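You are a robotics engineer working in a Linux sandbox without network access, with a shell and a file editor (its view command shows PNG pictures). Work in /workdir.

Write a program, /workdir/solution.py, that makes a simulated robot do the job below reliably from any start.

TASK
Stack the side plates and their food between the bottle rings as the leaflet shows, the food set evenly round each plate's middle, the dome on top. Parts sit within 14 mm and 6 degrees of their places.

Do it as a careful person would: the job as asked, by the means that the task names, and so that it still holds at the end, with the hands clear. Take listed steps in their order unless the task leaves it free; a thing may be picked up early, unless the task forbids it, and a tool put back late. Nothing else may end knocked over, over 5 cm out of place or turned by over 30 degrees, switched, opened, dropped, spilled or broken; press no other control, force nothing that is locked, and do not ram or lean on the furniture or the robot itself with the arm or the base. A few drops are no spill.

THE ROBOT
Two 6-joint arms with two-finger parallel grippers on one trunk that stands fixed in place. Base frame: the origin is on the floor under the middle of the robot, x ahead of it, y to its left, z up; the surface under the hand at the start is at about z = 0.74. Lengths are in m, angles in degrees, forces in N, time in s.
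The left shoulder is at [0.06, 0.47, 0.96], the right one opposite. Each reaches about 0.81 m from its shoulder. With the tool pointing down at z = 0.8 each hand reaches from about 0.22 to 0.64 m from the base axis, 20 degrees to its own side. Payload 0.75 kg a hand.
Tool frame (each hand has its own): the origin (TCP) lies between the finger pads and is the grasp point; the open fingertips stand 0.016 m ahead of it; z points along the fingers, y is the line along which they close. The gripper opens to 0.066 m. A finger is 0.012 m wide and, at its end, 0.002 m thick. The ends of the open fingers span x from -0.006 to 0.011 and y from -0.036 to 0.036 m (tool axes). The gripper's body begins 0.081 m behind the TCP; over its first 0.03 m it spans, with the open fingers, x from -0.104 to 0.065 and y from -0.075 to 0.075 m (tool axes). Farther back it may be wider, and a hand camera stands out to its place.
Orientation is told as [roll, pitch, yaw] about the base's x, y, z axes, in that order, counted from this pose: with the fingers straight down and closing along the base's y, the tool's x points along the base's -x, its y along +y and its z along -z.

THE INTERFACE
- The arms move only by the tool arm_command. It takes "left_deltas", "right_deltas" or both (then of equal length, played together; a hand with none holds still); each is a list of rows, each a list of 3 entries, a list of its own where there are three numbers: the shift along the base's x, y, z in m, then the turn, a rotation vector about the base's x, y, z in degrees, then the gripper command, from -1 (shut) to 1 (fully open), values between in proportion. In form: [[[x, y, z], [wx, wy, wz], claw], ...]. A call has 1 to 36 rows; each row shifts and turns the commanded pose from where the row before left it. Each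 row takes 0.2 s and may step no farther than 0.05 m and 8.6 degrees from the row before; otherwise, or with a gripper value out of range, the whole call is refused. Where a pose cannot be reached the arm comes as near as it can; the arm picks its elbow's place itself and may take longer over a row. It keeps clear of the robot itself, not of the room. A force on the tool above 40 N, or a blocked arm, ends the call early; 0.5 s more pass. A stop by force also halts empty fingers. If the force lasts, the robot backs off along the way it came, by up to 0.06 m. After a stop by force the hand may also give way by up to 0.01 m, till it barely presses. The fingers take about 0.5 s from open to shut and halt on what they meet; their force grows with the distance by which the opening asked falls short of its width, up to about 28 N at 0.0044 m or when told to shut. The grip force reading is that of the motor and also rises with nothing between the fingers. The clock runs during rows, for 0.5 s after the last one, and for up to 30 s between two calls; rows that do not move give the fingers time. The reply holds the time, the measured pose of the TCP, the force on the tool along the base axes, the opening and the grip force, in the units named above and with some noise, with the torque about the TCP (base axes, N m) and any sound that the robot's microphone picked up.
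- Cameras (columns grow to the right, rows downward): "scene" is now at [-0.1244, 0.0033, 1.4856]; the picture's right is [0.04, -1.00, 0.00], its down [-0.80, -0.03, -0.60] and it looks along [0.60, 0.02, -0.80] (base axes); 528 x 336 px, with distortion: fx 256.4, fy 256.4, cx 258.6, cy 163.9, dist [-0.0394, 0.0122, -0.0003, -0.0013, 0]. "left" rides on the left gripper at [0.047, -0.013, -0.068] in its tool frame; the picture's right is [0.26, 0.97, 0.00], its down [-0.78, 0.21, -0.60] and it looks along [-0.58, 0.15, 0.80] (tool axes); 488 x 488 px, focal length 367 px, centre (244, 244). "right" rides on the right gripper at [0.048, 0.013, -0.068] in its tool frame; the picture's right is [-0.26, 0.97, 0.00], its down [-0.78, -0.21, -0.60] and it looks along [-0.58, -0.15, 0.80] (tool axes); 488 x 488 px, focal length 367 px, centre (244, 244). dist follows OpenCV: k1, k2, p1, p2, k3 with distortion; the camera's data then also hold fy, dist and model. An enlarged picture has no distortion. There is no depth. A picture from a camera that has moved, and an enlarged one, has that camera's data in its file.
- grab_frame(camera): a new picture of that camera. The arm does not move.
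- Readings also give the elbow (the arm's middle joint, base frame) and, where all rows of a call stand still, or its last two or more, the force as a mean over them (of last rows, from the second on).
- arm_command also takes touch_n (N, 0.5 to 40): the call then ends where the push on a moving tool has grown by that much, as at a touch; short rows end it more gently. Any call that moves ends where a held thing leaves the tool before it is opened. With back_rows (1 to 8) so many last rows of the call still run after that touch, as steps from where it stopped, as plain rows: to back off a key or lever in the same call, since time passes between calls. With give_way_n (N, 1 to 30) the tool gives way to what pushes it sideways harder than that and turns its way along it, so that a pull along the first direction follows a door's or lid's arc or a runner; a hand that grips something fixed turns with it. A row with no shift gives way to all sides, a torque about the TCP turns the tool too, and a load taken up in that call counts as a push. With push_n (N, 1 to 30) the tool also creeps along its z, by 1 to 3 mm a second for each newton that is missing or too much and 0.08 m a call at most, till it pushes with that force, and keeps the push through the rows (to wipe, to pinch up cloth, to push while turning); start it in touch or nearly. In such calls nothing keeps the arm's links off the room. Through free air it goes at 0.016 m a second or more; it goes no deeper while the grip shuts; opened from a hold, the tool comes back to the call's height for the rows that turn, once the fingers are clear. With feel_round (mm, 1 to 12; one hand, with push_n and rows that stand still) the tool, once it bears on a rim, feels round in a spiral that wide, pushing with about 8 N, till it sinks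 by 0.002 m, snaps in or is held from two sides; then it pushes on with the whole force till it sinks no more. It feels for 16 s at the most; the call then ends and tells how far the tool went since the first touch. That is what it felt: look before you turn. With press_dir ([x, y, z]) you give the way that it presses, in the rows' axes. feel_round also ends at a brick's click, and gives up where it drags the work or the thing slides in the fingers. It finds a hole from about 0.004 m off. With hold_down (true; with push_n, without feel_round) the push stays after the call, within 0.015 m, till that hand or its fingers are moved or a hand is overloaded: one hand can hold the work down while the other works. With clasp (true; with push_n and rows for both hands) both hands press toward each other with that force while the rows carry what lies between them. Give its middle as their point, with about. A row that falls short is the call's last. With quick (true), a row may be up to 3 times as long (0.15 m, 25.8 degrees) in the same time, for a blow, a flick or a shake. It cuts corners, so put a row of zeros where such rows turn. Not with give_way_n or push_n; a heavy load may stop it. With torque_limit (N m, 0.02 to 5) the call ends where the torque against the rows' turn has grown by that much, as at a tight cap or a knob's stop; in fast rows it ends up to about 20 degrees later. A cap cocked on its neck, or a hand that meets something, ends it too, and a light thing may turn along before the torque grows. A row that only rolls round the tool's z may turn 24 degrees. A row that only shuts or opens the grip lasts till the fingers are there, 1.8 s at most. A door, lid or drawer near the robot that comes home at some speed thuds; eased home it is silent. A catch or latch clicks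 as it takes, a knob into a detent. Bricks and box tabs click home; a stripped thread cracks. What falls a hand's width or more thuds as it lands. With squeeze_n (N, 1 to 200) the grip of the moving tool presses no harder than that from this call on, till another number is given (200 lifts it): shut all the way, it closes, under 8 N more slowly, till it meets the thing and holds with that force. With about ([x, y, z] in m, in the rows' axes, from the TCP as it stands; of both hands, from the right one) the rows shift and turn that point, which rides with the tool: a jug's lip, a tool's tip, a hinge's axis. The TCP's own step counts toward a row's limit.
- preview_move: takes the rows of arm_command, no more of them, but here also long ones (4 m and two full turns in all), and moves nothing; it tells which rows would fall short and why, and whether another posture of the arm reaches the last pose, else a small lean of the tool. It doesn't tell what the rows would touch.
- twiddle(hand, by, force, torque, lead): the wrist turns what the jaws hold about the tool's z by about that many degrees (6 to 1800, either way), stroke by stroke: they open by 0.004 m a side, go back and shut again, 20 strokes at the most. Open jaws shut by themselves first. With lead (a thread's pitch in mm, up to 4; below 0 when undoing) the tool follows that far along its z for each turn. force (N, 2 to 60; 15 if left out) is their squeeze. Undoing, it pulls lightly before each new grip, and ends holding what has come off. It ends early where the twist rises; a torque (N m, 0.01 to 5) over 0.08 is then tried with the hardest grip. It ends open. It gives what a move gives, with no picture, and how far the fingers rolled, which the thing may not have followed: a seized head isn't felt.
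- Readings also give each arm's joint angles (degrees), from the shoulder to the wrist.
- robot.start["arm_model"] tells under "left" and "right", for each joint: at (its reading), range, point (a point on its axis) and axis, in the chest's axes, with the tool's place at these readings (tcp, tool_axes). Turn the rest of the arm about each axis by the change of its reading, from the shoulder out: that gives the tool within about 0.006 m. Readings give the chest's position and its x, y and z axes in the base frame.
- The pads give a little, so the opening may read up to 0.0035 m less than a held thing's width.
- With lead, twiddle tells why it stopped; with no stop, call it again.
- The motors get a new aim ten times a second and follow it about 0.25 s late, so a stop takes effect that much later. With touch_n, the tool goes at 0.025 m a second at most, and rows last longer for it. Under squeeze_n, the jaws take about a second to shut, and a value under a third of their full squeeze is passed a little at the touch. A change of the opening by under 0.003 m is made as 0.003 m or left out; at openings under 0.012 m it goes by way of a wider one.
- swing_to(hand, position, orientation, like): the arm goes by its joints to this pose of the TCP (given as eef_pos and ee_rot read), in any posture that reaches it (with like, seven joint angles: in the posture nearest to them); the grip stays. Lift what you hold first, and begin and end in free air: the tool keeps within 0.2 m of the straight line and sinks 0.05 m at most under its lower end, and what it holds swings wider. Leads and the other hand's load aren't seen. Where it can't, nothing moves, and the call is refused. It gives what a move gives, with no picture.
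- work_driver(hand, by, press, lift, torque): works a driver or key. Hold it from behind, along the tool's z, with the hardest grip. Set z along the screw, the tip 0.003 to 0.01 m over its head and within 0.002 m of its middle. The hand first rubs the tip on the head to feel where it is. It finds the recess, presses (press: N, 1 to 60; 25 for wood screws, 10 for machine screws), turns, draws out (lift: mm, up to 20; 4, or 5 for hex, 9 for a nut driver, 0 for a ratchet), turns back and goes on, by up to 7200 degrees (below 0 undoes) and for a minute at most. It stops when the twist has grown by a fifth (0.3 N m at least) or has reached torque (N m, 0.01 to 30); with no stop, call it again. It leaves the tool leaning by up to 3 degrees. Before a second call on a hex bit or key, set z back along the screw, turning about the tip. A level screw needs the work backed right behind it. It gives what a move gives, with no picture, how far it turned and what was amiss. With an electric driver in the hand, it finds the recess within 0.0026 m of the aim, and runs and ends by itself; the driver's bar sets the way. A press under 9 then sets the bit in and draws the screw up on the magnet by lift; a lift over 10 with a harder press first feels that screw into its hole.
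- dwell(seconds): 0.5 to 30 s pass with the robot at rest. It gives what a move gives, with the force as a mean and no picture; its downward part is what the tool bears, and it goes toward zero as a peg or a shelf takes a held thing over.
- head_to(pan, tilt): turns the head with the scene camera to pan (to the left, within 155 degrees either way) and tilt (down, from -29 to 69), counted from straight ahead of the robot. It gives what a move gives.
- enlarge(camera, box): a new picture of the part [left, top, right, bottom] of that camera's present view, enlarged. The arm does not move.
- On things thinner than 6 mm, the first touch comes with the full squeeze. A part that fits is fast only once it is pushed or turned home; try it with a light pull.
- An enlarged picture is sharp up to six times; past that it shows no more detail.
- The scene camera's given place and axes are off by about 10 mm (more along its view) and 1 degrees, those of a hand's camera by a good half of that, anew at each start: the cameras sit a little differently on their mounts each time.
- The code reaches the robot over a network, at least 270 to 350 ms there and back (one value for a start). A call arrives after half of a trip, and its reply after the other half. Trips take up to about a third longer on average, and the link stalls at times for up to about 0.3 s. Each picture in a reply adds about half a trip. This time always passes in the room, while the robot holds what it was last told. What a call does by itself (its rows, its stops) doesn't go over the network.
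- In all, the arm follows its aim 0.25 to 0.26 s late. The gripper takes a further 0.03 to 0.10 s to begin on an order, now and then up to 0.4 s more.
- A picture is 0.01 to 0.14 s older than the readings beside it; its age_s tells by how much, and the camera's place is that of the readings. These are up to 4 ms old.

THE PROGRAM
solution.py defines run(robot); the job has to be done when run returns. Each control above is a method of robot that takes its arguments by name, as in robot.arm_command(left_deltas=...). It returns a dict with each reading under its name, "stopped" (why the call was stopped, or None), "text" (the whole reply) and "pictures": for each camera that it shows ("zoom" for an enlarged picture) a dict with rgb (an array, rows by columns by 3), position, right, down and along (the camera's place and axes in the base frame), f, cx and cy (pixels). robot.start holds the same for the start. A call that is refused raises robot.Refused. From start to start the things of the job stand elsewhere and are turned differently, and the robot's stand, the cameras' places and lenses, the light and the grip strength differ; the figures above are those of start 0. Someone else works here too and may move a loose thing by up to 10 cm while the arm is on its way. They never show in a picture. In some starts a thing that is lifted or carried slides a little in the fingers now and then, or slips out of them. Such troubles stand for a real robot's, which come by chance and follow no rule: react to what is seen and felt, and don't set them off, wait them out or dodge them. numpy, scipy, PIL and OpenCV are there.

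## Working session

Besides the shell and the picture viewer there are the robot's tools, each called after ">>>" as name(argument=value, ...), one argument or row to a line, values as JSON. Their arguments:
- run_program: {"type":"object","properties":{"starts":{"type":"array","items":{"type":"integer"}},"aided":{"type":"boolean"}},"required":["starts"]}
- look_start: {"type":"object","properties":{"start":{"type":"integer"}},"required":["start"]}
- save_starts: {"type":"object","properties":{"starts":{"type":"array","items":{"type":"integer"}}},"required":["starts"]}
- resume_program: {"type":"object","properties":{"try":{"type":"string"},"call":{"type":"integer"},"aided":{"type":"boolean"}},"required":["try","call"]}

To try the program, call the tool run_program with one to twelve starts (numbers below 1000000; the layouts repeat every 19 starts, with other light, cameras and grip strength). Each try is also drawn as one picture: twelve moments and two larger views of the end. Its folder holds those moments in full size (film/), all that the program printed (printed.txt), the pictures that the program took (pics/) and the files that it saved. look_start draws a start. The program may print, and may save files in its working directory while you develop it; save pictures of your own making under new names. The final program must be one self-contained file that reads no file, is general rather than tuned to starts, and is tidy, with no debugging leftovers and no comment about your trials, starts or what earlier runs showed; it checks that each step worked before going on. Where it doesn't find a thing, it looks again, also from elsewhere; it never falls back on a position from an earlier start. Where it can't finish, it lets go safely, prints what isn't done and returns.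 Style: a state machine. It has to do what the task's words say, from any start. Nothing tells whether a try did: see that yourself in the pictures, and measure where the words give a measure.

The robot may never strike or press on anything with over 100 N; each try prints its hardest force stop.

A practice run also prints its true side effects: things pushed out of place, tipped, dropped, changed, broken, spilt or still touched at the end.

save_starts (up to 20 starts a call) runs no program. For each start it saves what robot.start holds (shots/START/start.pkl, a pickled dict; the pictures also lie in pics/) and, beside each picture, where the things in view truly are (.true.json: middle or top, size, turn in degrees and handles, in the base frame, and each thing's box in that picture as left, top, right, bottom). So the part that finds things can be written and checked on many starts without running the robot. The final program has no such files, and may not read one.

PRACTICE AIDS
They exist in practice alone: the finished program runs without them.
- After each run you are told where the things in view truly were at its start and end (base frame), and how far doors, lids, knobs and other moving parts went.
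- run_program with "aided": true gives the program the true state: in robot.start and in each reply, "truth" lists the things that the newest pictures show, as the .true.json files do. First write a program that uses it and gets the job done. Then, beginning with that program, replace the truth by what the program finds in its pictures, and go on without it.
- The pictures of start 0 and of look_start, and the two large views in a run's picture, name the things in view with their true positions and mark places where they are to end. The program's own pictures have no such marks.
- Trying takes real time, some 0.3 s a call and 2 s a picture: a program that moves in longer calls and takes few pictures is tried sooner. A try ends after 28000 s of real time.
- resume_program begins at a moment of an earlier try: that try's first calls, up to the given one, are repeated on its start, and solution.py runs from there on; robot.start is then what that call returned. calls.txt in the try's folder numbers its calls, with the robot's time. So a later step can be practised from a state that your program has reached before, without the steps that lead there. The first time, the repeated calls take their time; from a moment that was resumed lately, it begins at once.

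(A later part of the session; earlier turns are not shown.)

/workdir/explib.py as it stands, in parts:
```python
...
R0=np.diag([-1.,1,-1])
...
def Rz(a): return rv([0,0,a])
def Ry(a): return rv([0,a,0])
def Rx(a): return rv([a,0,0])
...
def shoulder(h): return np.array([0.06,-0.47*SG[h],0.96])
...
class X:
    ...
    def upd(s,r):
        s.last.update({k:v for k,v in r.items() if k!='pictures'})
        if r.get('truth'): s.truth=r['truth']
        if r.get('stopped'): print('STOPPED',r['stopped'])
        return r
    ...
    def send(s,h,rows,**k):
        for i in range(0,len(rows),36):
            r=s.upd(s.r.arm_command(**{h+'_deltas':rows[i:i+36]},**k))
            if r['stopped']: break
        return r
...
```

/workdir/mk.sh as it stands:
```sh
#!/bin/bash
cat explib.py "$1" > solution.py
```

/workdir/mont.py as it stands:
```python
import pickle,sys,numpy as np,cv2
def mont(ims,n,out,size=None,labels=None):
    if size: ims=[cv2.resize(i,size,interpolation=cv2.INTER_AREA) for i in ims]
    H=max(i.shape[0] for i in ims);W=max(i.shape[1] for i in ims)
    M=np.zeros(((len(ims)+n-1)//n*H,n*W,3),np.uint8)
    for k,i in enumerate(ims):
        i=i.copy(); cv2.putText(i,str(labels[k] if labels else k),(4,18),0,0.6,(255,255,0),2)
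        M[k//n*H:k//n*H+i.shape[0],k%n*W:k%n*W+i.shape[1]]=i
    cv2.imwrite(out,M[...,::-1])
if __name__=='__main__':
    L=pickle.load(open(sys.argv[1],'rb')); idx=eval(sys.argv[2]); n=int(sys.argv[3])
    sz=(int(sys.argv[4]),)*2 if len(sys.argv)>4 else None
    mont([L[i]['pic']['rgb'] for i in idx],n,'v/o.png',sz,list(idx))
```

```bash
cd /workdir && cat v/all.txt | head -150; cat e4.py; ls v runs
```

```text
start 0
    navy side plat [0.574, -0.143, 0.75] [0.191, 0.191, 0.02] -88.0 0 [0.74, 0.76] 
    pale blue side [0.58, 0.109, 0.75] [0.191, 0.191, 0.02] -91.0 0 [0.74, 0.76] 
    patterned side [0.69, -0.382, 0.75] [0.191, 0.191, 0.02] -89.0 0 [0.74, 0.76] 
    bottle ring    [0.46, 0.328, 0.77] [0.13, 0.13, 0.06] -84.0 0 [0.74, 0.8] 
    bottle ring    [0.372, 0.134, 0.77] [0.13, 0.13, 0.06] -93.0 0 [0.74, 0.8] 
    bottle dome    [0.447, -0.439, 0.792] [0.13, 0.13, 0.104] 107.0 0 [0.74, 0.844] 
    apple piece    [0.407, -0.063, 0.764] [0.056, 0.029, 0.027] -94.0 0 [0.75, 0.777] 
    apple piece    [0.351, -0.065, 0.764] [0.056, 0.029, 0.027] -94.0 0 [0.75, 0.777] 
    apple piece    [0.412, -0.148, 0.764] [0.056, 0.029, 0.027] -88.0 0 [0.75, 0.777] 
    brownie        [0.299, -0.131, 0.758] [0.045, 0.034, 0.026] 86.0 20 [0.74, 0.776] 
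    brownie        [0.433, -0.294, 0.76] [0.045, 0.034, 0.026] -157.0 18 [0.74, 0.78] 
    mini pepper    [0.354, -0.215, 0.761] [0.06, 0.028, 0.022] 5.0 5 [0.747, 0.775] 
    mini pepper    [0.311, -0.295, 0.752] [0.06, 0.028, 0.022] 112.0 39 [0.732, 0.773] 
    snack board    [0.381, -0.154, 0.745] [0.26, 0.125, 0.01] -88.0 0 [0.74, 0.75] 
start 1
    navy side plat [0.608, -0.136, 0.75] [0.191, 0.191, 0.02] -98.0 0 [0.74, 0.76] 
    pale blue side [0.603, 0.184, 0.75] [0.191, 0.191, 0.02] 95.0 0 [0.74, 0.76] 
    patterned side [0.593, -0.416, 0.75] [0.191, 0.191, 0.02] -97.0 0 [0.74, 0.76] 
    bottle ring    [0.392, 0.276, 0.77] [0.13, 0.13, 0.06] -88.0 0 [0.74, 0.8] 
    bottle ring    [0.383, 0.106, 0.77] [0.13, 0.13, 0.06] 93.0 0 [0.74, 0.8] 
    bottle dome    [0.388, -0.404, 0.792] [0.13, 0.13, 0.104] -79.0 0 [0.74, 0.844] 
    apple piece    [0.419, -0.042, 0.764] [0.056, 0.029, 0.027] -102.0 0 [0.75, 0.777] 
    apple piece    [0.363, -0.036, 0.764] [0.056, 0.029, 0.027] -102.0 0 [0.75, 0.777] 
    apple piece    [0.411, -0.126, 0.764] [0.056, 0.029, 0.027] -97.0 0 [0.75, 0.777] 
    brownie        [0.303, -0.105, 0.758] [0.045, 0.034, 0.026] -105.0 18 [0.74, 0.777] 
    brownie        [0.402, -0.216, 0.763] [0.045, 0.034, 0.026] -91.0 0 [0.75, 0.776] 
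    mini pepper    [0.344, -0.184, 0.761] [0.06, 0.028, 0.022] -3.0 5 [0.747, 0.775] 
    mini pepper    [0.339, -0.232, 0.761] [0.06, 0.028, 0.022] 0.0 5 [0.747, 0.775] 
    snack board    [0.38, -0.128, 0.745] [0.26, 0.125, 0.01] -96.0 0 [0.74, 0.75] 
start 2
    navy side plat [0.579, -0.071, 0.75] [0.191, 0.191, 0.02] -4.0 0 [0.74, 0.76] 
    pale blue side [0.585, 0.209, 0.75] [0.191, 0.191, 0.02] -84.0 0 [0.74, 0.76] 
    patterned side [0.572, -0.363, 0.75] [0.191, 0.191, 0.02] -94.0 0 [0.74, 0.76] 
    bottle ring    [0.379, 0.326, 0.77] [0.13, 0.13, 0.06] -117.0 0 [0.74, 0.8] 
    bottle ring    [0.384, 0.12, 0.77] [0.13, 0.13, 0.06] -98.0 0 [0.74, 0.8] 
    bottle dome    [0.383, -0.383, 0.792] [0.13, 0.13, 0.104] -94.0 0 [0.74, 0.844] 
    apple piece    [0.412, -0.015, 0.764] [0.056, 0.029, 0.027] -95.0 0 [0.75, 0.777] 
    apple piece    [0.356, -0.015, 0.764] [0.056, 0.029, 0.027] -95.0 0 [0.75, 0.777] 
    apple piece    [0.414, -0.1, 0.764] [0.056, 0.029, 0.027] -90.0 0 [0.75, 0.777] 
    brownie        [0.353, -0.1, 0.763] [0.045, 0.034, 0.026] -90.0 0 [0.75, 0.776] 
    brownie        [0.374, -0.229, 0.763] [0.045, 0.034, 0.026] 173.0 0 [0.75, 0.776] 
    mini pepper    [0.309, -0.212, 0.754] [0.06, 0.028, 0.022] -90.0 49 [0.732, 0.775] 
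    mini pepper    [0.295, -0.057, 0.751] [0.06, 0.028, 0.022] -91.0 5 [0.737, 0.765] 
    snack board    [0.383, -0.105, 0.745] [0.26, 0.125, 0.01] -90.0 0 [0.74, 0.75] 
start 3
    navy side plat [0.578, -0.093, 0.75] [0.191, 0.191, 0.02] -94.0 0 [0.74, 0.76] 
    pale blue side [0.579, 0.137, 0.75] [0.191, 0.191, 0.02] -88.0 0 [0.74, 0.76] 
    patterned side [0.597, -0.341, 0.75] [0.191, 0.191, 0.02] -117.0 0 [0.74, 0.76] 
    bottle ring    [0.422, 0.318, 0.77] [0.13, 0.13, 0.06] -90.0 0 [0.74, 0.8] 
    bottle ring    [0.386, 0.111, 0.77] [0.13, 0.13, 0.06] -90.0 0 [0.74, 0.8] 
    bottle dome    [0.378, -0.422, 0.792] [0.13, 0.13, 0.104] -96.0 0 [0.74, 0.844] 
    apple piece    [0.412, -0.065, 0.764] [0.056, 0.029, 0.027] -95.0 0 [0.75, 0.777] 
    apple piece    [0.356, -0.065, 0.764] [0.056, 0.029, 0.027] -95.0 0 [0.75, 0.777] 
    apple piece    [0.414, -0.15, 0.764] [0.056, 0.029, 0.027] -90.0 0 [0.75, 0.777] 
    brownie        [0.353, -0.15, 0.763] [0.045, 0.034, 0.026] -90.0 0 [0.75, 0.776] 
    brownie        [0.429, -0.264, 0.763] [0.045, 0.034, 0.026] -71.0 0 [0.75, 0.776] 
    mini pepper    [0.297, -0.166, 0.751] [0.06, 0.028, 0.022] 91.0 5 [0.737, 0.765] 
    mini pepper    [0.331, -0.276, 0.761] [0.06, 0.028, 0.022] -73.0 5 [0.747, 0.775] 
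    snack board    [0.383, -0.155, 0.745] [0.26, 0.125, 0.01] -90.0 0 [0.74, 0.75] 
start 4
    navy side plat [0.591, 0.033, 0.75] [0.191, 0.191, 0.02] -71.0 0 [0.74, 0.76] 
    pale blue side [0.592, 0.299, 0.75] [0.191, 0.191, 0.02] -77.0 0 [0.74, 0.76] 
    patterned side [0.589, -0.245, 0.75] [0.191, 0.191, 0.02] 77.0 0 [0.74, 0.76] 
    bottle ring    [0.385, 0.44, 0.77] [0.13, 0.13, 0.06] -87.0 0 [0.74, 0.8] 
    bottle ring    [0.378, 0.214, 0.77] [0.13, 0.13, 0.06] -89.0 0 [0.74, 0.8] 
    bottle dome    [0.379, -0.262, 0.792] [0.13, 0.13, 0.104] -85.0 0 [0.74, 0.844] 
    apple piece    [0.412, 0.085, 0.764] [0.056, 0.029, 0.027] -95.0 0 [0.75, 0.777] 
    apple piece    [0.356, 0.085, 0.764] [0.056, 0.029, 0.027] -95.0 0 [0.75, 0.777] 
    apple piece    [0.414, 0.0, 0.764] [0.056, 0.029, 0.027] -90.0 0 [0.75, 0.777] 
    brownie        [0.307, 0.007, 0.759] [0.045, 0.034, 0.026] 91.0 23 [0.74, 0.777] 
    brownie        [0.415, -0.09, 0.763] [0.045, 0.034, 0.026] -85.0 0 [0.75, 0.776] 
    mini pepper    [0.354, -0.065, 0.761] [0.06, 0.028, 0.022] 4.0 5 [0.747, 0.775] 
    mini pepper    [0.354, -0.113, 0.761] [0.06, 0.028, 0.022] 6.0 5 [0.747, 0.775] 
    snack board    [0.383, -0.005, 0.745] [0.26, 0.125, 0.01] -90.0 0 [0.74, 0.75] 
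    stacking leafl [0.851, 0.365, 0.873] [0.42, 0.193, 0.265] -92.0 0 [0.74, 1.005] 
start 5
    navy side plat [0.533, 0.007, 0.75] [0.191, 0.191, 0.02] -85.0 0 [0.74, 0.76] 
    pale blue side [0.555, 0.315, 0.75] [0.191, 0.191, 0.02] -84.0 0 [0.74, 0.76] 
    patterned side [0.581, -0.26, 0.75] [0.191, 0.191, 0.02] -86.0 0 [0.74, 0.76] 
    bottle ring    [0.342, 0.386, 0.77] [0.13, 0.13, 0.06] -93.0 0 [0.74, 0.8] 
    bottle ring    [0.328, 0.217, 0.77] [0.13, 0.13, 0.06] -92.0 0 [0.74, 0.8] 
    bottle dome    [0.357, -0.217, 0.792] [0.13, 0.13, 0.104] -97.0 0 [0.74, 0.844] 
    apple piece    [0.351, 0.095, 0.764] [0.056, 0.029, 0.027] -96.0 0 [0.75, 0.777] 
    apple piece    [0.295, 0.095, 0.764] [0.056, 0.029, 0.027] -96.0 0 [0.75, 0.777] 
    apple piece    [0.353, 0.01, 0.764] [0.056, 0.029, 0.027] -91.0 0 [0.75, 0.777] 
    brownie        [0.291, 0.01, 0.763] [0.045, 0.034, 0.026] -91.0 0 [0.75, 0.776] 
    brownie        [0.366, -0.078, 0.763] [0.045, 0.034, 0.026] -64.0 0 [0.75, 0.776] 
    mini pepper    [0.292, -0.055, 0.761] [0.06, 0.028, 0.022] 3.0 5 [0.747, 0.775] 
    mini pepper    [0.292, -0.103, 0.761] [0.06, 0.028, 0.022] 6.0 5 [0.747, 0.775] 
    snack board    [0.321, 0.005, 0.745] [0.26, 0.125, 0.01] -90.0 0 [0.74, 0.75] 
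start 6
    navy side plat [0.589, -0.14, 0.75] [0.191, 0.191, 0.02] 158.0 0 [0.74, 0.76] 
    pale blue side [0.596, 0.132, 0.75] [0.191, 0.191, 0.02] -85.0 0 [0.74, 0.76] 
    patterned side [0.614, -0.435, 0.75] [0.191, 0.191, 0.02] -20.0 0 [0.74, 0.76] 
    bottle ring    [0.394, 0.25, 0.77] [0.13, 0.13, 0.06] -83.0 0 [0.74, 0.8] 
    bottle ring    [0.387, 0.076, 0.77] [0.13, 0.13, 0.06] -83.0 0 [0.74, 0.8] 
    bottle dome    [0.389, -0.394, 0.792] [0.13, 0.13, 0.104] -74.0 0 [0.74, 0.844] 
    apple piece    [0.394, -0.053, 0.764] [0.056, 0.029, 0.027] -92.0 0 [0.75, 0.777] 
    apple piece    [0.338, -0.057, 0.764] [0.056, 0.029, 0.027] -92.0 0 [0.75, 0.777] 
    apple piece    [0.402, -0.138, 0.764] [0.056, 0.029, 0.027] -87.0 0 [0.75, 0.777] 
    brownie        [0.34, -0.142, 0.763] [0.045, 0.034, 0.026] -87.0 0 [0.75, 0.776] 
    brownie        [0.418, -0.265, 0.763] [0.045, 0.034, 0.026] -106.0 0 [0.75, 0.776] 
    mini pepper    [0.346, -0.207, 0.761] [0.06, 0.028, 0.022] 7.0 5 [0.747, 0.775] 
    mini pepper    [0.349, -0.255, 0.761] [0.06, 0.028, 0.022] 10.0 5 [0.747, 0.775] 
    snack board    [0.37, -0.145, 0.745] [0.26, 0.125, 0.01] -86.0 0 [0.74, 0.75] 
start 7
    navy side plat [0.604, -0.098, 0.75] [0.191, 0.191, 0.02] -92.0 0 [0.74, 0.76] 
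    pale blue side [0.588, 0.146, 0.75] [0.191, 0.191, 0.02] -107.0 0 [0.74, 0.76] 
    patterned side [0.687, -0.362, 0.75] [0.191, 0.191, 0.02] -98.0 0 [0.74, 0.76] 
    bottle ring    [0.37, 0.277, 0.77] [0.13, 0.13, 0.06] -93.0 0 [0.74, 0.8] 
    bottle ring    [0.385, 0.104, 0.77] [0.13, 0.13, 0.06] -94.0 0 [0.74, 0.8] 
    bottle dome    [0.422, -0.398, 0.792] [0.13, 0.13, 0.104] -97.0 0 [0.74, 0.844] 
    apple piece    [0.43, -0.047, 0.764] [0.056, 0.029, 0.027] -98.0 0 [0.75, 0.777] 
    apple piece    [0.374, -0.044, 0.764] [0.056, 0.029, 0.027] -98.0 0 [0.75, 0.777] 
    apple piece    [0.428, -0.132, 0.764] [0.056, 0.029, 0.027] -93.0 0 [0.75, 0.777] 
    brownie        [0.324, -0.108, 0.76] [0.045, 0.034, 0.026] 175.0 19 [0.74, 0.78] 
    brownie        [0.437, -0.247, 0.763] [0.045, 0.034, 0.026] 160.0 0 [0.75, 0.776] 
    mini pepper    [0.365, -0.194, 0.761] [0.06, 0.028, 0.022] 1.0 5 [0.747, 0.775] 
    mini pepper    [0.342, -0.251, 0.761] [0.06, 0.028, 0.022] 161.0 5 [0.747, 0.775] 
    snack board    [0.397, -0.135, 0.745] [0.26, 0.125, 0.01] -92.0 0 [0.74, 0.75] 
start 8
    navy side plat [0.591, -0.128, 0.75] [0.191, 0.191, 0.02] -94.0 0 [0.74, 0.76] 
    pale blue side [0.585, 0.11, 0.75] [0.191, 0.191, 0.02] -72.0 0 [0.74, 0.76] 
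    patterned side [0.605, -0.494, 0.75] [0.191, 0.191, 0.02] -15.0 0 [0.74, 0.76] 
    bottle ring    [0.494, 0.329, 0.77] [0.13, 0.13, 0.06] -75.0 0 [0.74, 0.8] 
    bottle ring    [0.367, 0.099, 0.77] [0.13, 0.13, 0.06] -91.0 0 [0.74, 0.8] 
    bottle dome    [0.39, -0.437, 0.792] [0.13, 0.13, 0.104] -86.0 0 [0.74, 0.844] 
    apple piece    [0.412, -0.065, 0.764] [0.056, 0.029, 0.027] -95.0 0 [0.75, 0.777] 
    apple piece    [0.356, -0.065, 0.764] [0.056, 0.029, 0.027] -95.0 0 [0.75, 0.777] 
    apple piece    [0.477, -0.323, 0.754] [0.056, 0.029, 0.027] -87.0 0 [0.74, 0.767] 
    brownie        [0.404, -0.145, 0.763] [0.045, 0.034, 0.026] -176.0 0 [0.75, 0.776] 
    brownie        [0.585, -0.275, 0.753] [0.045, 0.034, 0.026] -71.0 0 [0.74, 0.766] 
    mini pepper    [0.354, -0.215, 0.761] [0.06, 0.028, 0.022] 4.0 5 [0.747, 0.775] 
    mini pepper    [0.339, -0.272, 0.761] [0.06, 0.028, 0.022] -34.0 5 [0.747, 0.775] 
    snack board    [0.383, -0.155, 0.745] [0.26, 0.125, 0.01] -90.0 0 [0.74, 0.75] 
start 9
    navy side plat [0.577, 0.021, 0.75] [0.191, 0.191, 0.02] -86.0 0 [0.74, 0.76] 
    pale blue side [0.573, 0.313, 0.75] [0.191, 0.191, 0.02] -91.0 0 [0.74, 0.76] 
    patterned side [0.615, -0.252, 0.75] [0.191, 0.191, 0.02] -143.0 0 [0.74, 0.76] 
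    bottle ring    [0.376, 0.407, 0.77] [0.13, 0.13, 0.06] -81.0 0 [0.74, 0.8] 
    bottle ring    [0.382, 0.233, 0.77] [0.13, 0.13, 0.06] -103.0 0 [0.74, 0.8] 
    bottle dome    [0.387, -0.268, 0.792] [0.13, 0.13, 0.104] -78.0 0 [0.74, 0.844] 
    apple piece    [0.424, 0.088, 0.764] [0.056, 0.029, 0.027] -100.0 0 [0.75, 0.777] 
    apple piece    [0.368, 0.092, 0.764] [0.056, 0.029, 0.027] -100.0 0 [0.75, 0.777] 
    apple piece    [0.419, 0.003, 0.764] [0.056, 0.029, 0.027] -95.0 0 [0.75, 0.777] 
    brownie        [0.338, 0.013, 0.763] [0.045, 0.034, 0.026] -27.0 0 [0.75, 0.776] 
    brownie        [0.443, -0.143, 0.76] [0.045, 0.034, 0.026] -77.0 21 [0.74, 0.781] 
    mini pepper    [0.354, -0.057, 0.761] [0.06, 0.028, 0.022] -1.0 5 [0.747, 0.775] 
    mini pepper    [0.351, -0.105, 0.761] [0.06, 0.028, 0.022] 2.0 5 [0.747, 0.775] 
def run(robot):
    x=X(robot); T=list(x.truth)
    rows={}
    for h in('left','right'):
        rows[h]=x.rows(h,[0.305,-0.584*SG[h],1.08],Rz(-25*SG[h])@R0,step=0.5,ang=90)[0]
    x.upd(robot.arm_command(**{h+'_deltas':[[(np.array(r[0])/16).tolist(),(np.array(r[1])/16).tolist(),1]]*16 for h,r in rows.items()}))
    x.upd(robot.head_to(pan=0,tilt=48))
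    p=x.snap('scene','all')
    for y in(0.38,-0.05,-0.48):
        u,v=proj(p,[0.48,y,0.75]); k=p['f']/256; x.zoom('scene',[u-100*k,v-63*k,u+100*k,v+63*k],'tile')
    for t in T:
        if 'plate' in t['name'] or 'bottle' in t['name'] or 'board' in t['name']:
            u,v=proj(p,t['centre']); w=60 if 'board' in t['name'] else 44; x.zoom('scene',[u-w,v-w*.636,u+w,v+w*.636],t['name'])
    if abs(T[0]['centre'][0]-0.574)<1e-4:
        h='right'; c=p['position']; P=np.array([0.36,-0.1,1.02]); d=P-c; d/=np.linalg.norm(d)
        pitch=np.degrees(np.arcsin(-d[2])); az=np.degrees(np.arctan2(d[1],d[0]))
        x.go(h,P,R0)
        for roll,g in((0,1),(0,-1),(90,1),(180,1)):
            R=Rz(az)@Ry(pitch-8)@Rz(roll)@R0; print(ik(h,P,R)); x.grip[h]=g
            x.go(h,P,R,hold=3); u,v=proj(p,P-R[:,2]*0.06); x.zoom('scene',[u-80,v-51,u+80,v+51],'grip')
    x.save()
runs:
002_start1
003_start0
004_start0
005_start0
006_start0
006_start11
006_start4
007_start0
007_start11
007_start20
007_start21
007_start22
007_start24
007_start25
007_start26
007_start27
007_start28
007_start29
007_start4

v:
Hs.pkl
all.txt
cal.pkl
leaf.png
leaf_full.png
m0.png
m1.png
o.png
o1.png
```

View /workdir/v/leaf_full.png

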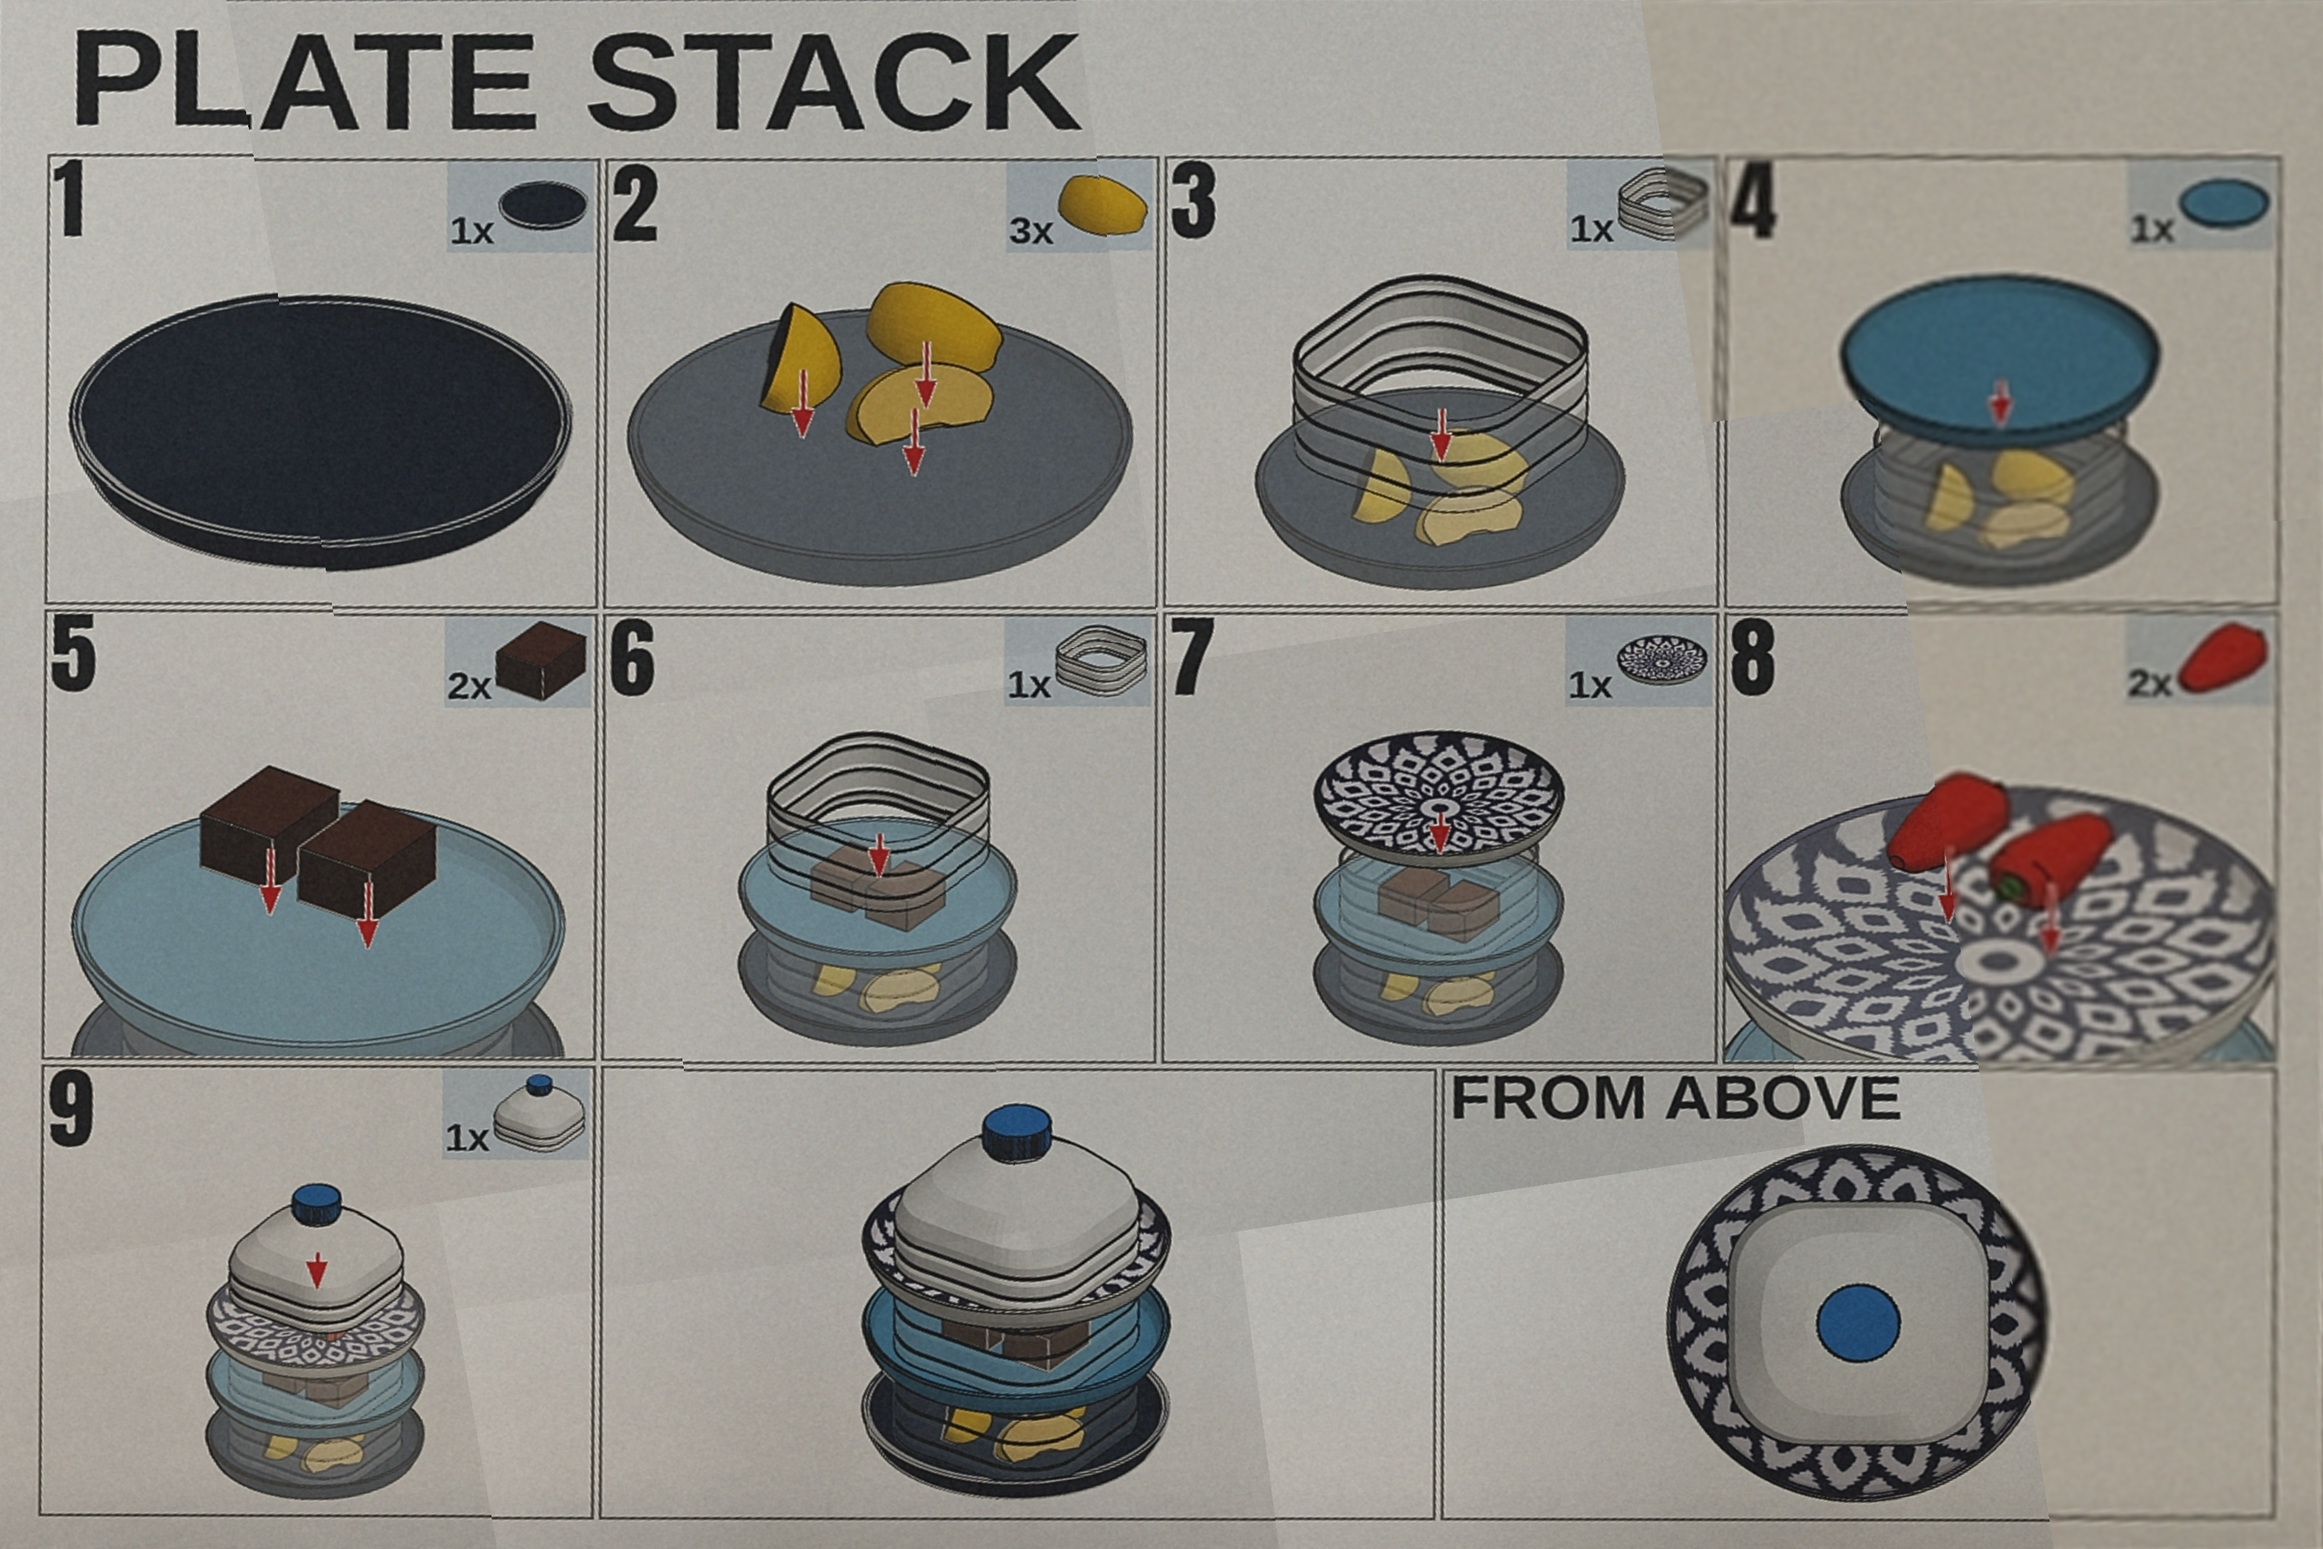

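View /workdir/start0/pics/000_scene.png

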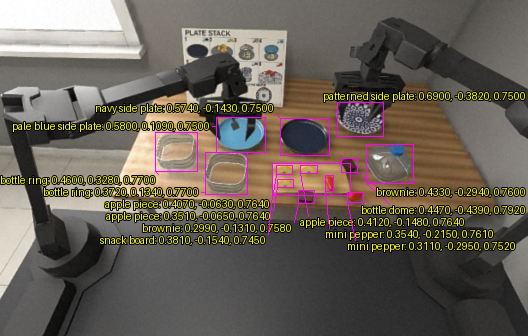

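```bash
cd /workdir && cat > /tmp/t.py <<'E'
import pickle,sys
sys.path.insert(0,'/workdir')
from mont import mont
ims=[];lab=[]
for s in (0,21,24,27):
    L=pickle.load(open(f'runs/007_start{s}/log.pkl','rb'))
    for i in range(4): ims.append(L[i]['pic']['rgb']); lab.append(f'{s}.{i}')
mont(ims,4,'v/o.png',None,lab)
E
python3 /tmp/t.py; sed -n 151,400p v/all.txt | grep -v "^ *stack" | awk '{$1=$1};1' | cut -c1-75 | sed 's/\[0.191, 0.191, 0.02\]//; s/\[0.13, 0.13, 0.[0-9]*\]//; s/\[0.056, 0.029, 0.027\]//; s/\[0.045, 0.034, 0.026\]//; s/\[0.06, 0.028, 0.022\]//; s/\[0.26, 0.125, 0.01\]//' | sed 's/ \[0.7[0-9,\. ]*\]*$//' | tr '\n' ';' | sed 's/start/\nstart/g'
```

```text
snack board [0.388, 0.001, 0.745]  -94.0 0;
start 10;navy side plat [0.588, 0.015, 0.75]  -104.0 0;pale blue side [0.594, 0.271, 0.75]  -86.0 0;patterned side [0.6, -0.277, 0.75]  -76.0 0;bottle ring [0.393, 0.391, 0.77]  -85.0 0;bottle ring [0.379, 0.223, 0.77]  -95.0 0;bottle dome [0.388, -0.256, 0.792]  -81.0 0;apple piece [0.412, 0.085, 0.764]  -95.0 0;apple piece [0.356, 0.085, 0.764]  -95.0 0;apple piece [0.414, 0.0, 0.764]  -90.0 0;brownie [0.306, 0.008, 0.759]  -68.0 16;brownie [0.431, -0.15, 0.758]  5.0 22;mini pepper [0.354, -0.065, 0.761]  4.0 5;mini pepper [0.354, -0.113, 0.761]  7.0 5;snack board [0.383, -0.005, 0.745]  -90.0 0;
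start 11;navy side plat [0.551, -0.148, 0.75]  -92.0 0;pale blue side [0.532, 0.102, 0.75]  -78.0 0;patterned side [0.581, -0.468, 0.75]  -84.0 0;bottle ring [0.326, 0.228, 0.77]  -88.0 0;bottle ring [0.322, 0.011, 0.77]  -95.0 0;bottle dome [0.337, -0.56, 0.792]  -48.0 0;apple piece [0.363, -0.116, 0.764]  -96.0 0;apple piece [0.307, -0.116, 0.764]  -96.0 0;apple piece [0.365, -0.201, 0.764]  -90.0 0;brownie [0.288, -0.194, 0.763]  56.0 0;brownie [0.365, -0.291, 0.763]  -85.0 0;mini pepper [0.568, -0.304, 0.751]  11.0 5;mini pepper [0.294, -0.277, 0.761]  87.0 5;snack board [0.333, -0.205, 0.745]  -90.0 0;
start 12;navy side plat [0.591, -0.136, 0.75]  -102.0 0;pale blue side [0.603, 0.124, 0.75]  -96.0 0;patterned side [0.649, -0.379, 0.75]  -84.0 0;bottle ring [0.391, 0.297, 0.77]  -107.0 0;bottle ring [0.388, 0.104, 0.77]  -68.0 0;bottle dome [0.394, -0.489, 0.792]  173.0 0;apple piece [0.42, -0.049, 0.764]  -94.0 0;apple piece [0.364, -0.051, 0.764]  -94.0 0;apple piece [0.424, -0.134, 0.764]  -89.0 0;brownie [0.324, -0.148, 0.761]  29.0 19;brownie [0.434, -0.255, 0.763]  78.0 0;mini pepper [0.366, -0.201, 0.761]  5.0 5;mini pepper [0.341, -0.266, 0.761]  55.0 5;snack board [0.393, -0.14, 0.745]  -88.0 0;
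start 13;navy side plat [0.535, 0.037, 0.75]  166.0 0;pale blue side [0.543, 0.276, 0.75]  -92.0 0;patterned side [0.563, -0.297, 0.75]  179.0 0;bottle ring [0.387, 0.454, 0.77]  -90.0 0;bottle ring [0.323, 0.253, 0.77]  -93.0 0;bottle dome [0.332, -0.275, 0.792]  152.0 0;apple piece [0.355, 0.073, 0.764]  -95.0 0;apple piece [0.299, 0.072, 0.764]  -95.0 0;apple piece [0.359, -0.012, 0.764]  -89.0 0;brownie [0.282, 0.001, 0.763]  -7.0 0;brownie [0.36, -0.102, 0.763]  -84.0 0;mini pepper [0.299, -0.078, 0.761]  4.0 5;mini pepper [0.3, -0.126, 0.761]  7.0 5;snack board [0.327, -0.018, 0.745]  -89.0 0;
start 14;navy side plat [0.536, -0.095, 0.75]  178.0 0;pale blue side [0.538, 0.169, 0.75]  -98.0 0;patterned side [0.575, -0.346, 0.75]  -96.0 0;bottle ring [0.328, 0.318, 0.77]  -82.0 0;bottle ring [0.327, 0.116, 0.77]  -93.0 0;bottle dome [0.377, -0.407, 0.792]  -176.0 0;apple piece [0.36, -0.012, 0.764]  -97.0 0;apple piece [0.304, -0.011, 0.764]  -97.0 0;apple piece [0.36, -0.097, 0.764]  -92.0 0;brownie [0.299, -0.126, 0.763]  13.0 0;brownie [0.359, -0.187, 0.763]  -86.0 0;mini pepper [0.288, -0.195, 0.761]  167.0 5;mini pepper [0.383, -0.291, 0.751]  -10.0 5;snack board [0.329, -0.101, 0.745]  -91.0 0;
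start 15;navy side plat [0.581, -0.022, 0.75]  -89.0 0;pale blue side [0.602, 0.266, 0.75]  -101.0 0;patterned side [0.637, -0.309, 0.75]  -71.0 0;bottle ring [0.381, 0.401, 0.77]  176.0 0;bottle ring [0.387, 0.218, 0.77]  -78.0 0;bottle dome [0.412, -0.324, 0.792]  -89.0 0;apple piece [0.418, 0.019, 0.764]  -93.0 0;apple piece [0.362, 0.016, 0.764]  -93.0 0;apple piece [0.424, -0.066, 0.764]  -88.0 0;brownie [0.348, -0.066, 0.763]  -77.0 0;brownie [0.438, -0.188, 0.763]  101.0 0;mini pepper [0.314, -0.28, 0.751]  -94.0 5;mini pepper [0.301, 0.055, 0.751]  78.0 5;snack board [0.393, -0.072, 0.745]  -87.0 0;
start 16;navy side plat [0.609, -0.105, 0.75]  -91.0 0;pale blue side [0.578, 0.137, 0.75]  -85.0 0;patterned side [0.626, -0.418, 0.75]  31.0 0;bottle ring [0.374, 0.258, 0.77]  -98.0 0;bottle ring [0.39, 0.081, 0.77]  -92.0 0;bottle dome [0.406, -0.403, 0.792]  -98.0 0;apple piece [0.418, -0.068, 0.764]  -96.0 0;apple piece [0.362, -0.067, 0.764]  -96.0 0;apple piece [0.419, -0.153, 0.764]  -91.0 0;brownie [0.357, -0.151, 0.763]  -91.0 0;brownie [0.418, -0.243, 0.763]  -86.0 0;mini pepper [0.333, -0.211, 0.761]  160.0 5;mini pepper [0.362, -0.28, 0.761]  90.0 5;snack board [0.387, -0.157, 0.745]  -91.0 0;
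start 17;navy side plat [0.587, -0.168, 0.75]  -78.0 0;pale blue side [0.586, 0.071, 0.75]  -176.0 0;patterned side [0.618, -0.414, 0.75]  0.0 0;bottle ring [0.49, 0.294, 0.77]  -100.0 0;bottle ring [0.398, 0.131, 0.77]  -95.0 0;bottle dome [0.41, -0.46, 0.792]  -95.0 0;apple piece [0.412, -0.06, 0.764]  -102.0 0;apple piece [0.357, -0.054, 0.764]  -102.0 0;apple piece [0.405, -0.144, 0.764]  -97.0 0;brownie [0.339, -0.151, 0.763]  -178.0 0;brownie [0.407, -0.262, 0.763]  7.0 0;mini pepper [0.338, -0.203, 0.761]  -3.0 5;mini pepper [0.332, -0.319, 0.751]  -97.0 5;snack board [0.373, -0.146, 0.745]  -96.0 0;
start 18;navy side plat [0.585, -0.144, 0.75]  -167.0 0;pale blue side [0.591, 0.151, 0.75]  -94.0 0;patterned side [0.625, -0.42, 0.75]  -3.0 0;bottle ring [0.389, 0.244, 0.77]  -93.0 0;bottle ring [0.37, 0.086, 0.77]  -89.0 0;bottle dome [0.381, -0.448, 0.792]  -79.0 0;apple piece [0.398, -0.063, 0.764]  -92.0 0;apple piece [0.342, -0.067, 0.764]  -92.0 0;apple piece [0.405, -0.148, 0.764]  -87.0 0;brownie [0.305, -0.144, 0.762]  48.0 20;brownie [0.432, -0.241, 0.763]  -85.0 0;mini pepper [0.349, -0.217, 0.761]  7.0 5;mini pepper [0.312, -0.284, 0.758]  -151.0 27;snack board [0.374, -0.155, 0.745]  -86.0 0;
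```

View /workdir/v/o.png

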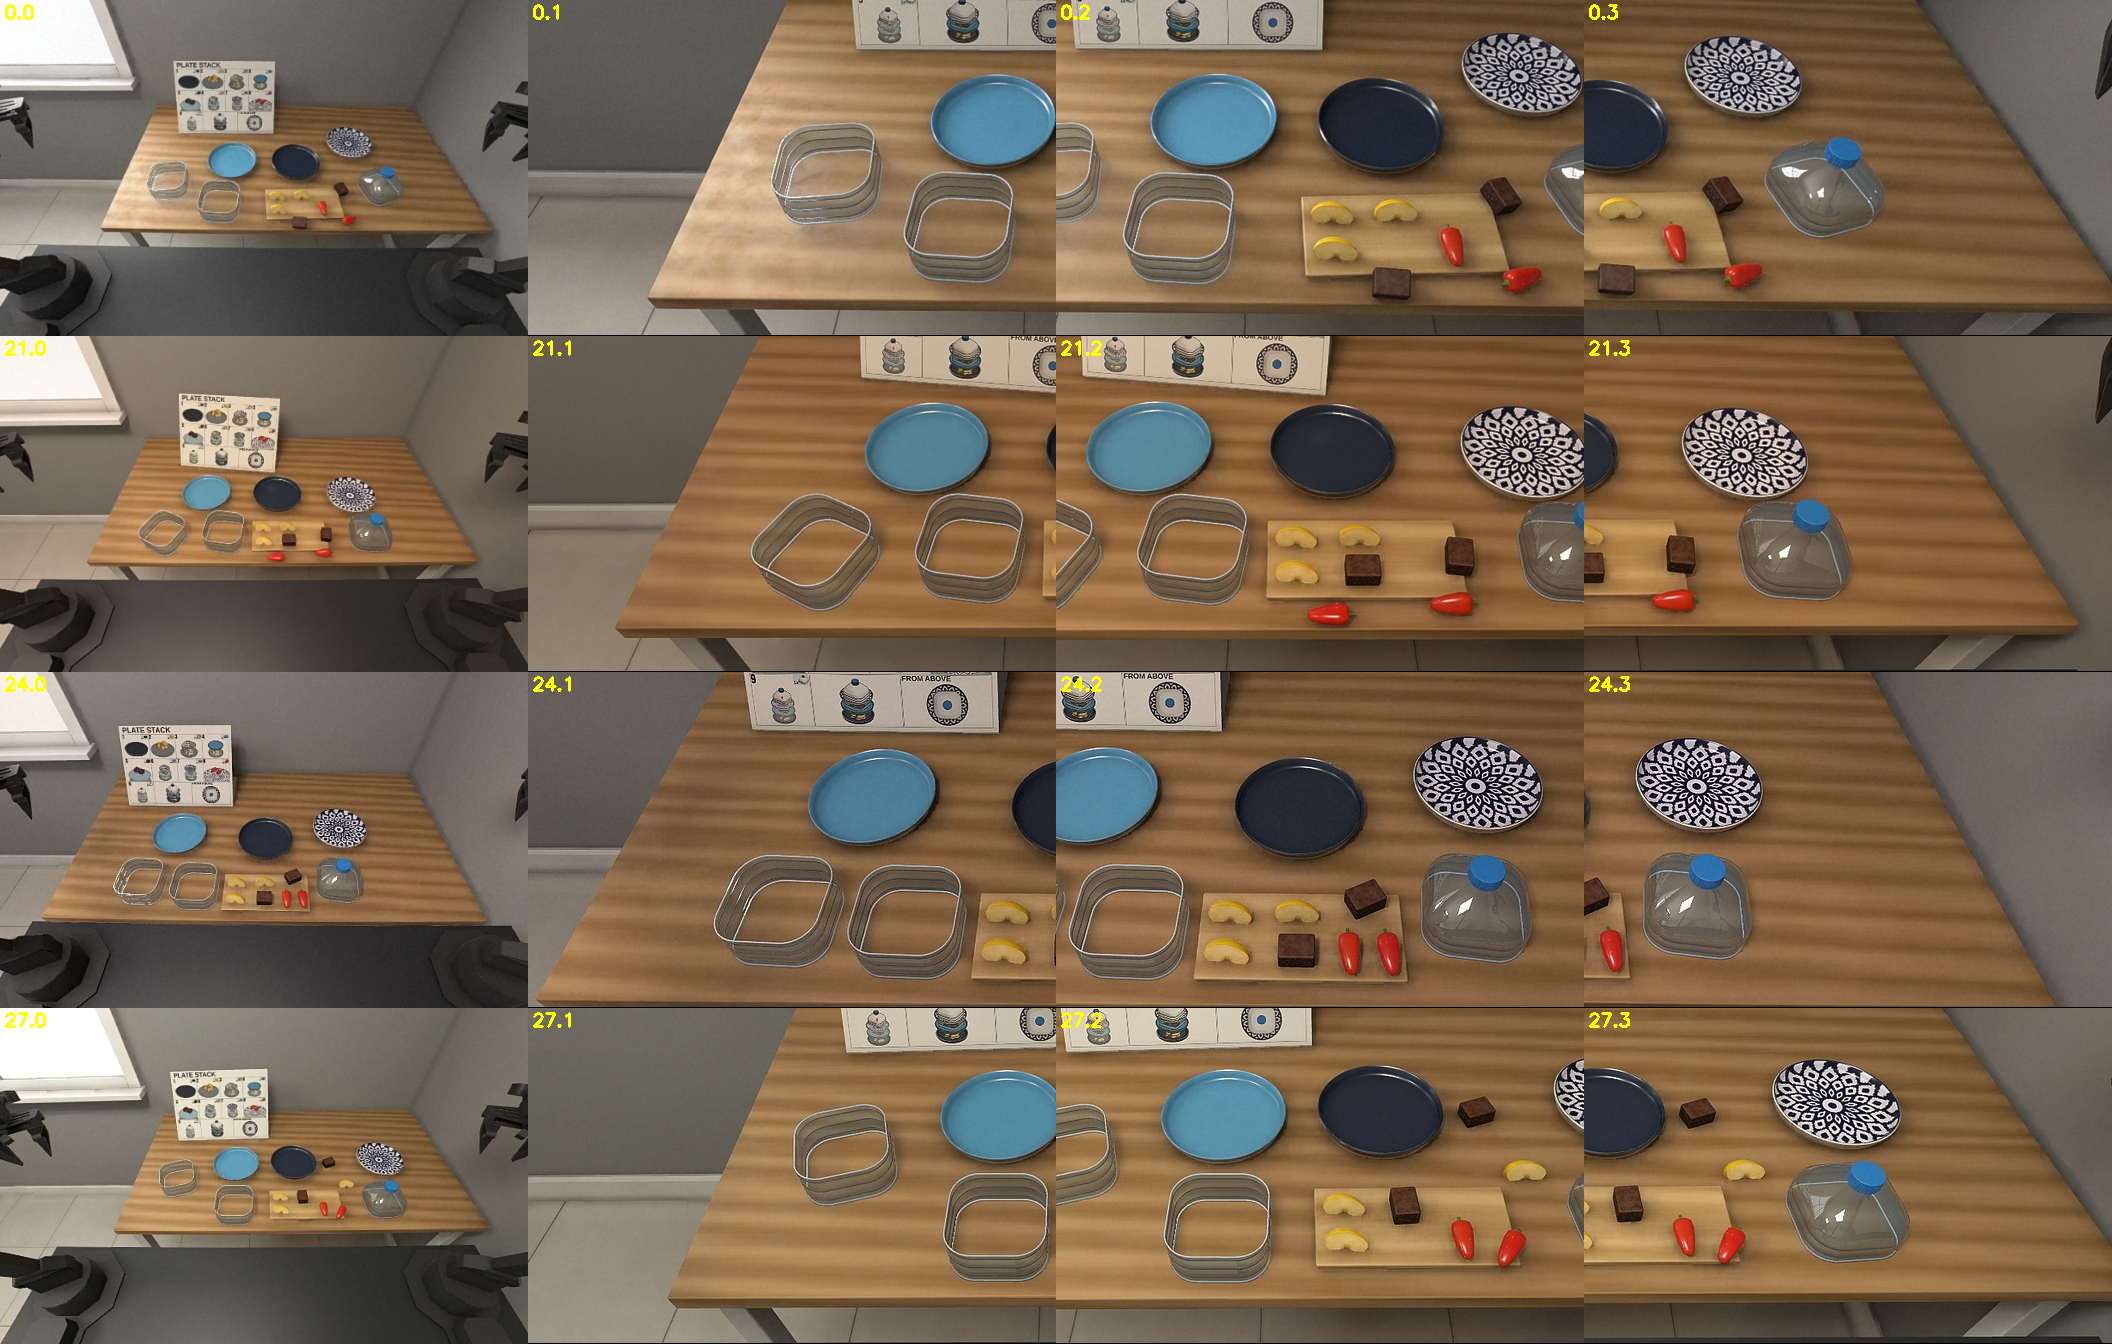

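```bash
cd /workdir && cat > e5.py <<'E'
def run(robot):
    x=X(robot); h='right'; rng=np.random.default_rng(1); LOG=[]
    def do(p,R,tag,hold=1,step=0.03):
        rows=x.rows(h,p,R,hold=hold,step=step); r=x.send(h,rows)
        LOG.append(dict(tag=tag,rows=rows,p=np.array(p),R=R,read={k:v for k,v in r.items() if k not in('pictures',)}))
    LOG.append(dict(tag='start',rows=[],read={k:v for k,v in robot.start.items() if k not in('pictures',)}))
    for k in range(10):
        r=rng.uniform(.38,.58); a=np.radians(rng.uniform(0,50)); p=shoulder(h)+[r*np.cos(a),r*np.sin(a),0.01]
        R=Rz(rng.uniform(-50,70))@Ry(rng.uniform(-12,12))@Rx(rng.uniform(-12,12))@R0
        for i in range(4): do(p,R,f'go{i}')
        if k%3==0:
            for d in(1,3):
                rr=x.upd(robot.dwell(seconds=d)); LOG.append(dict(tag='dwell',rows=[],p=p,R=R,read={k:v for k,v in rr.items() if k!='pictures'}))
        p=p-[0,0,.06]
        for i in range(4): do(p,R,f'down{i}',step=0.012)
        p=p+np.r_[rng.normal(0,.004,2),0]
        for i in range(3): do(p,R,f'side{i}')
        do(p+[0,0,.06],R,'up')
    pickle.dump(LOG,open('servo.pkl','wb'))
E
./mk.sh e5.py
```

```text
(no output)
```

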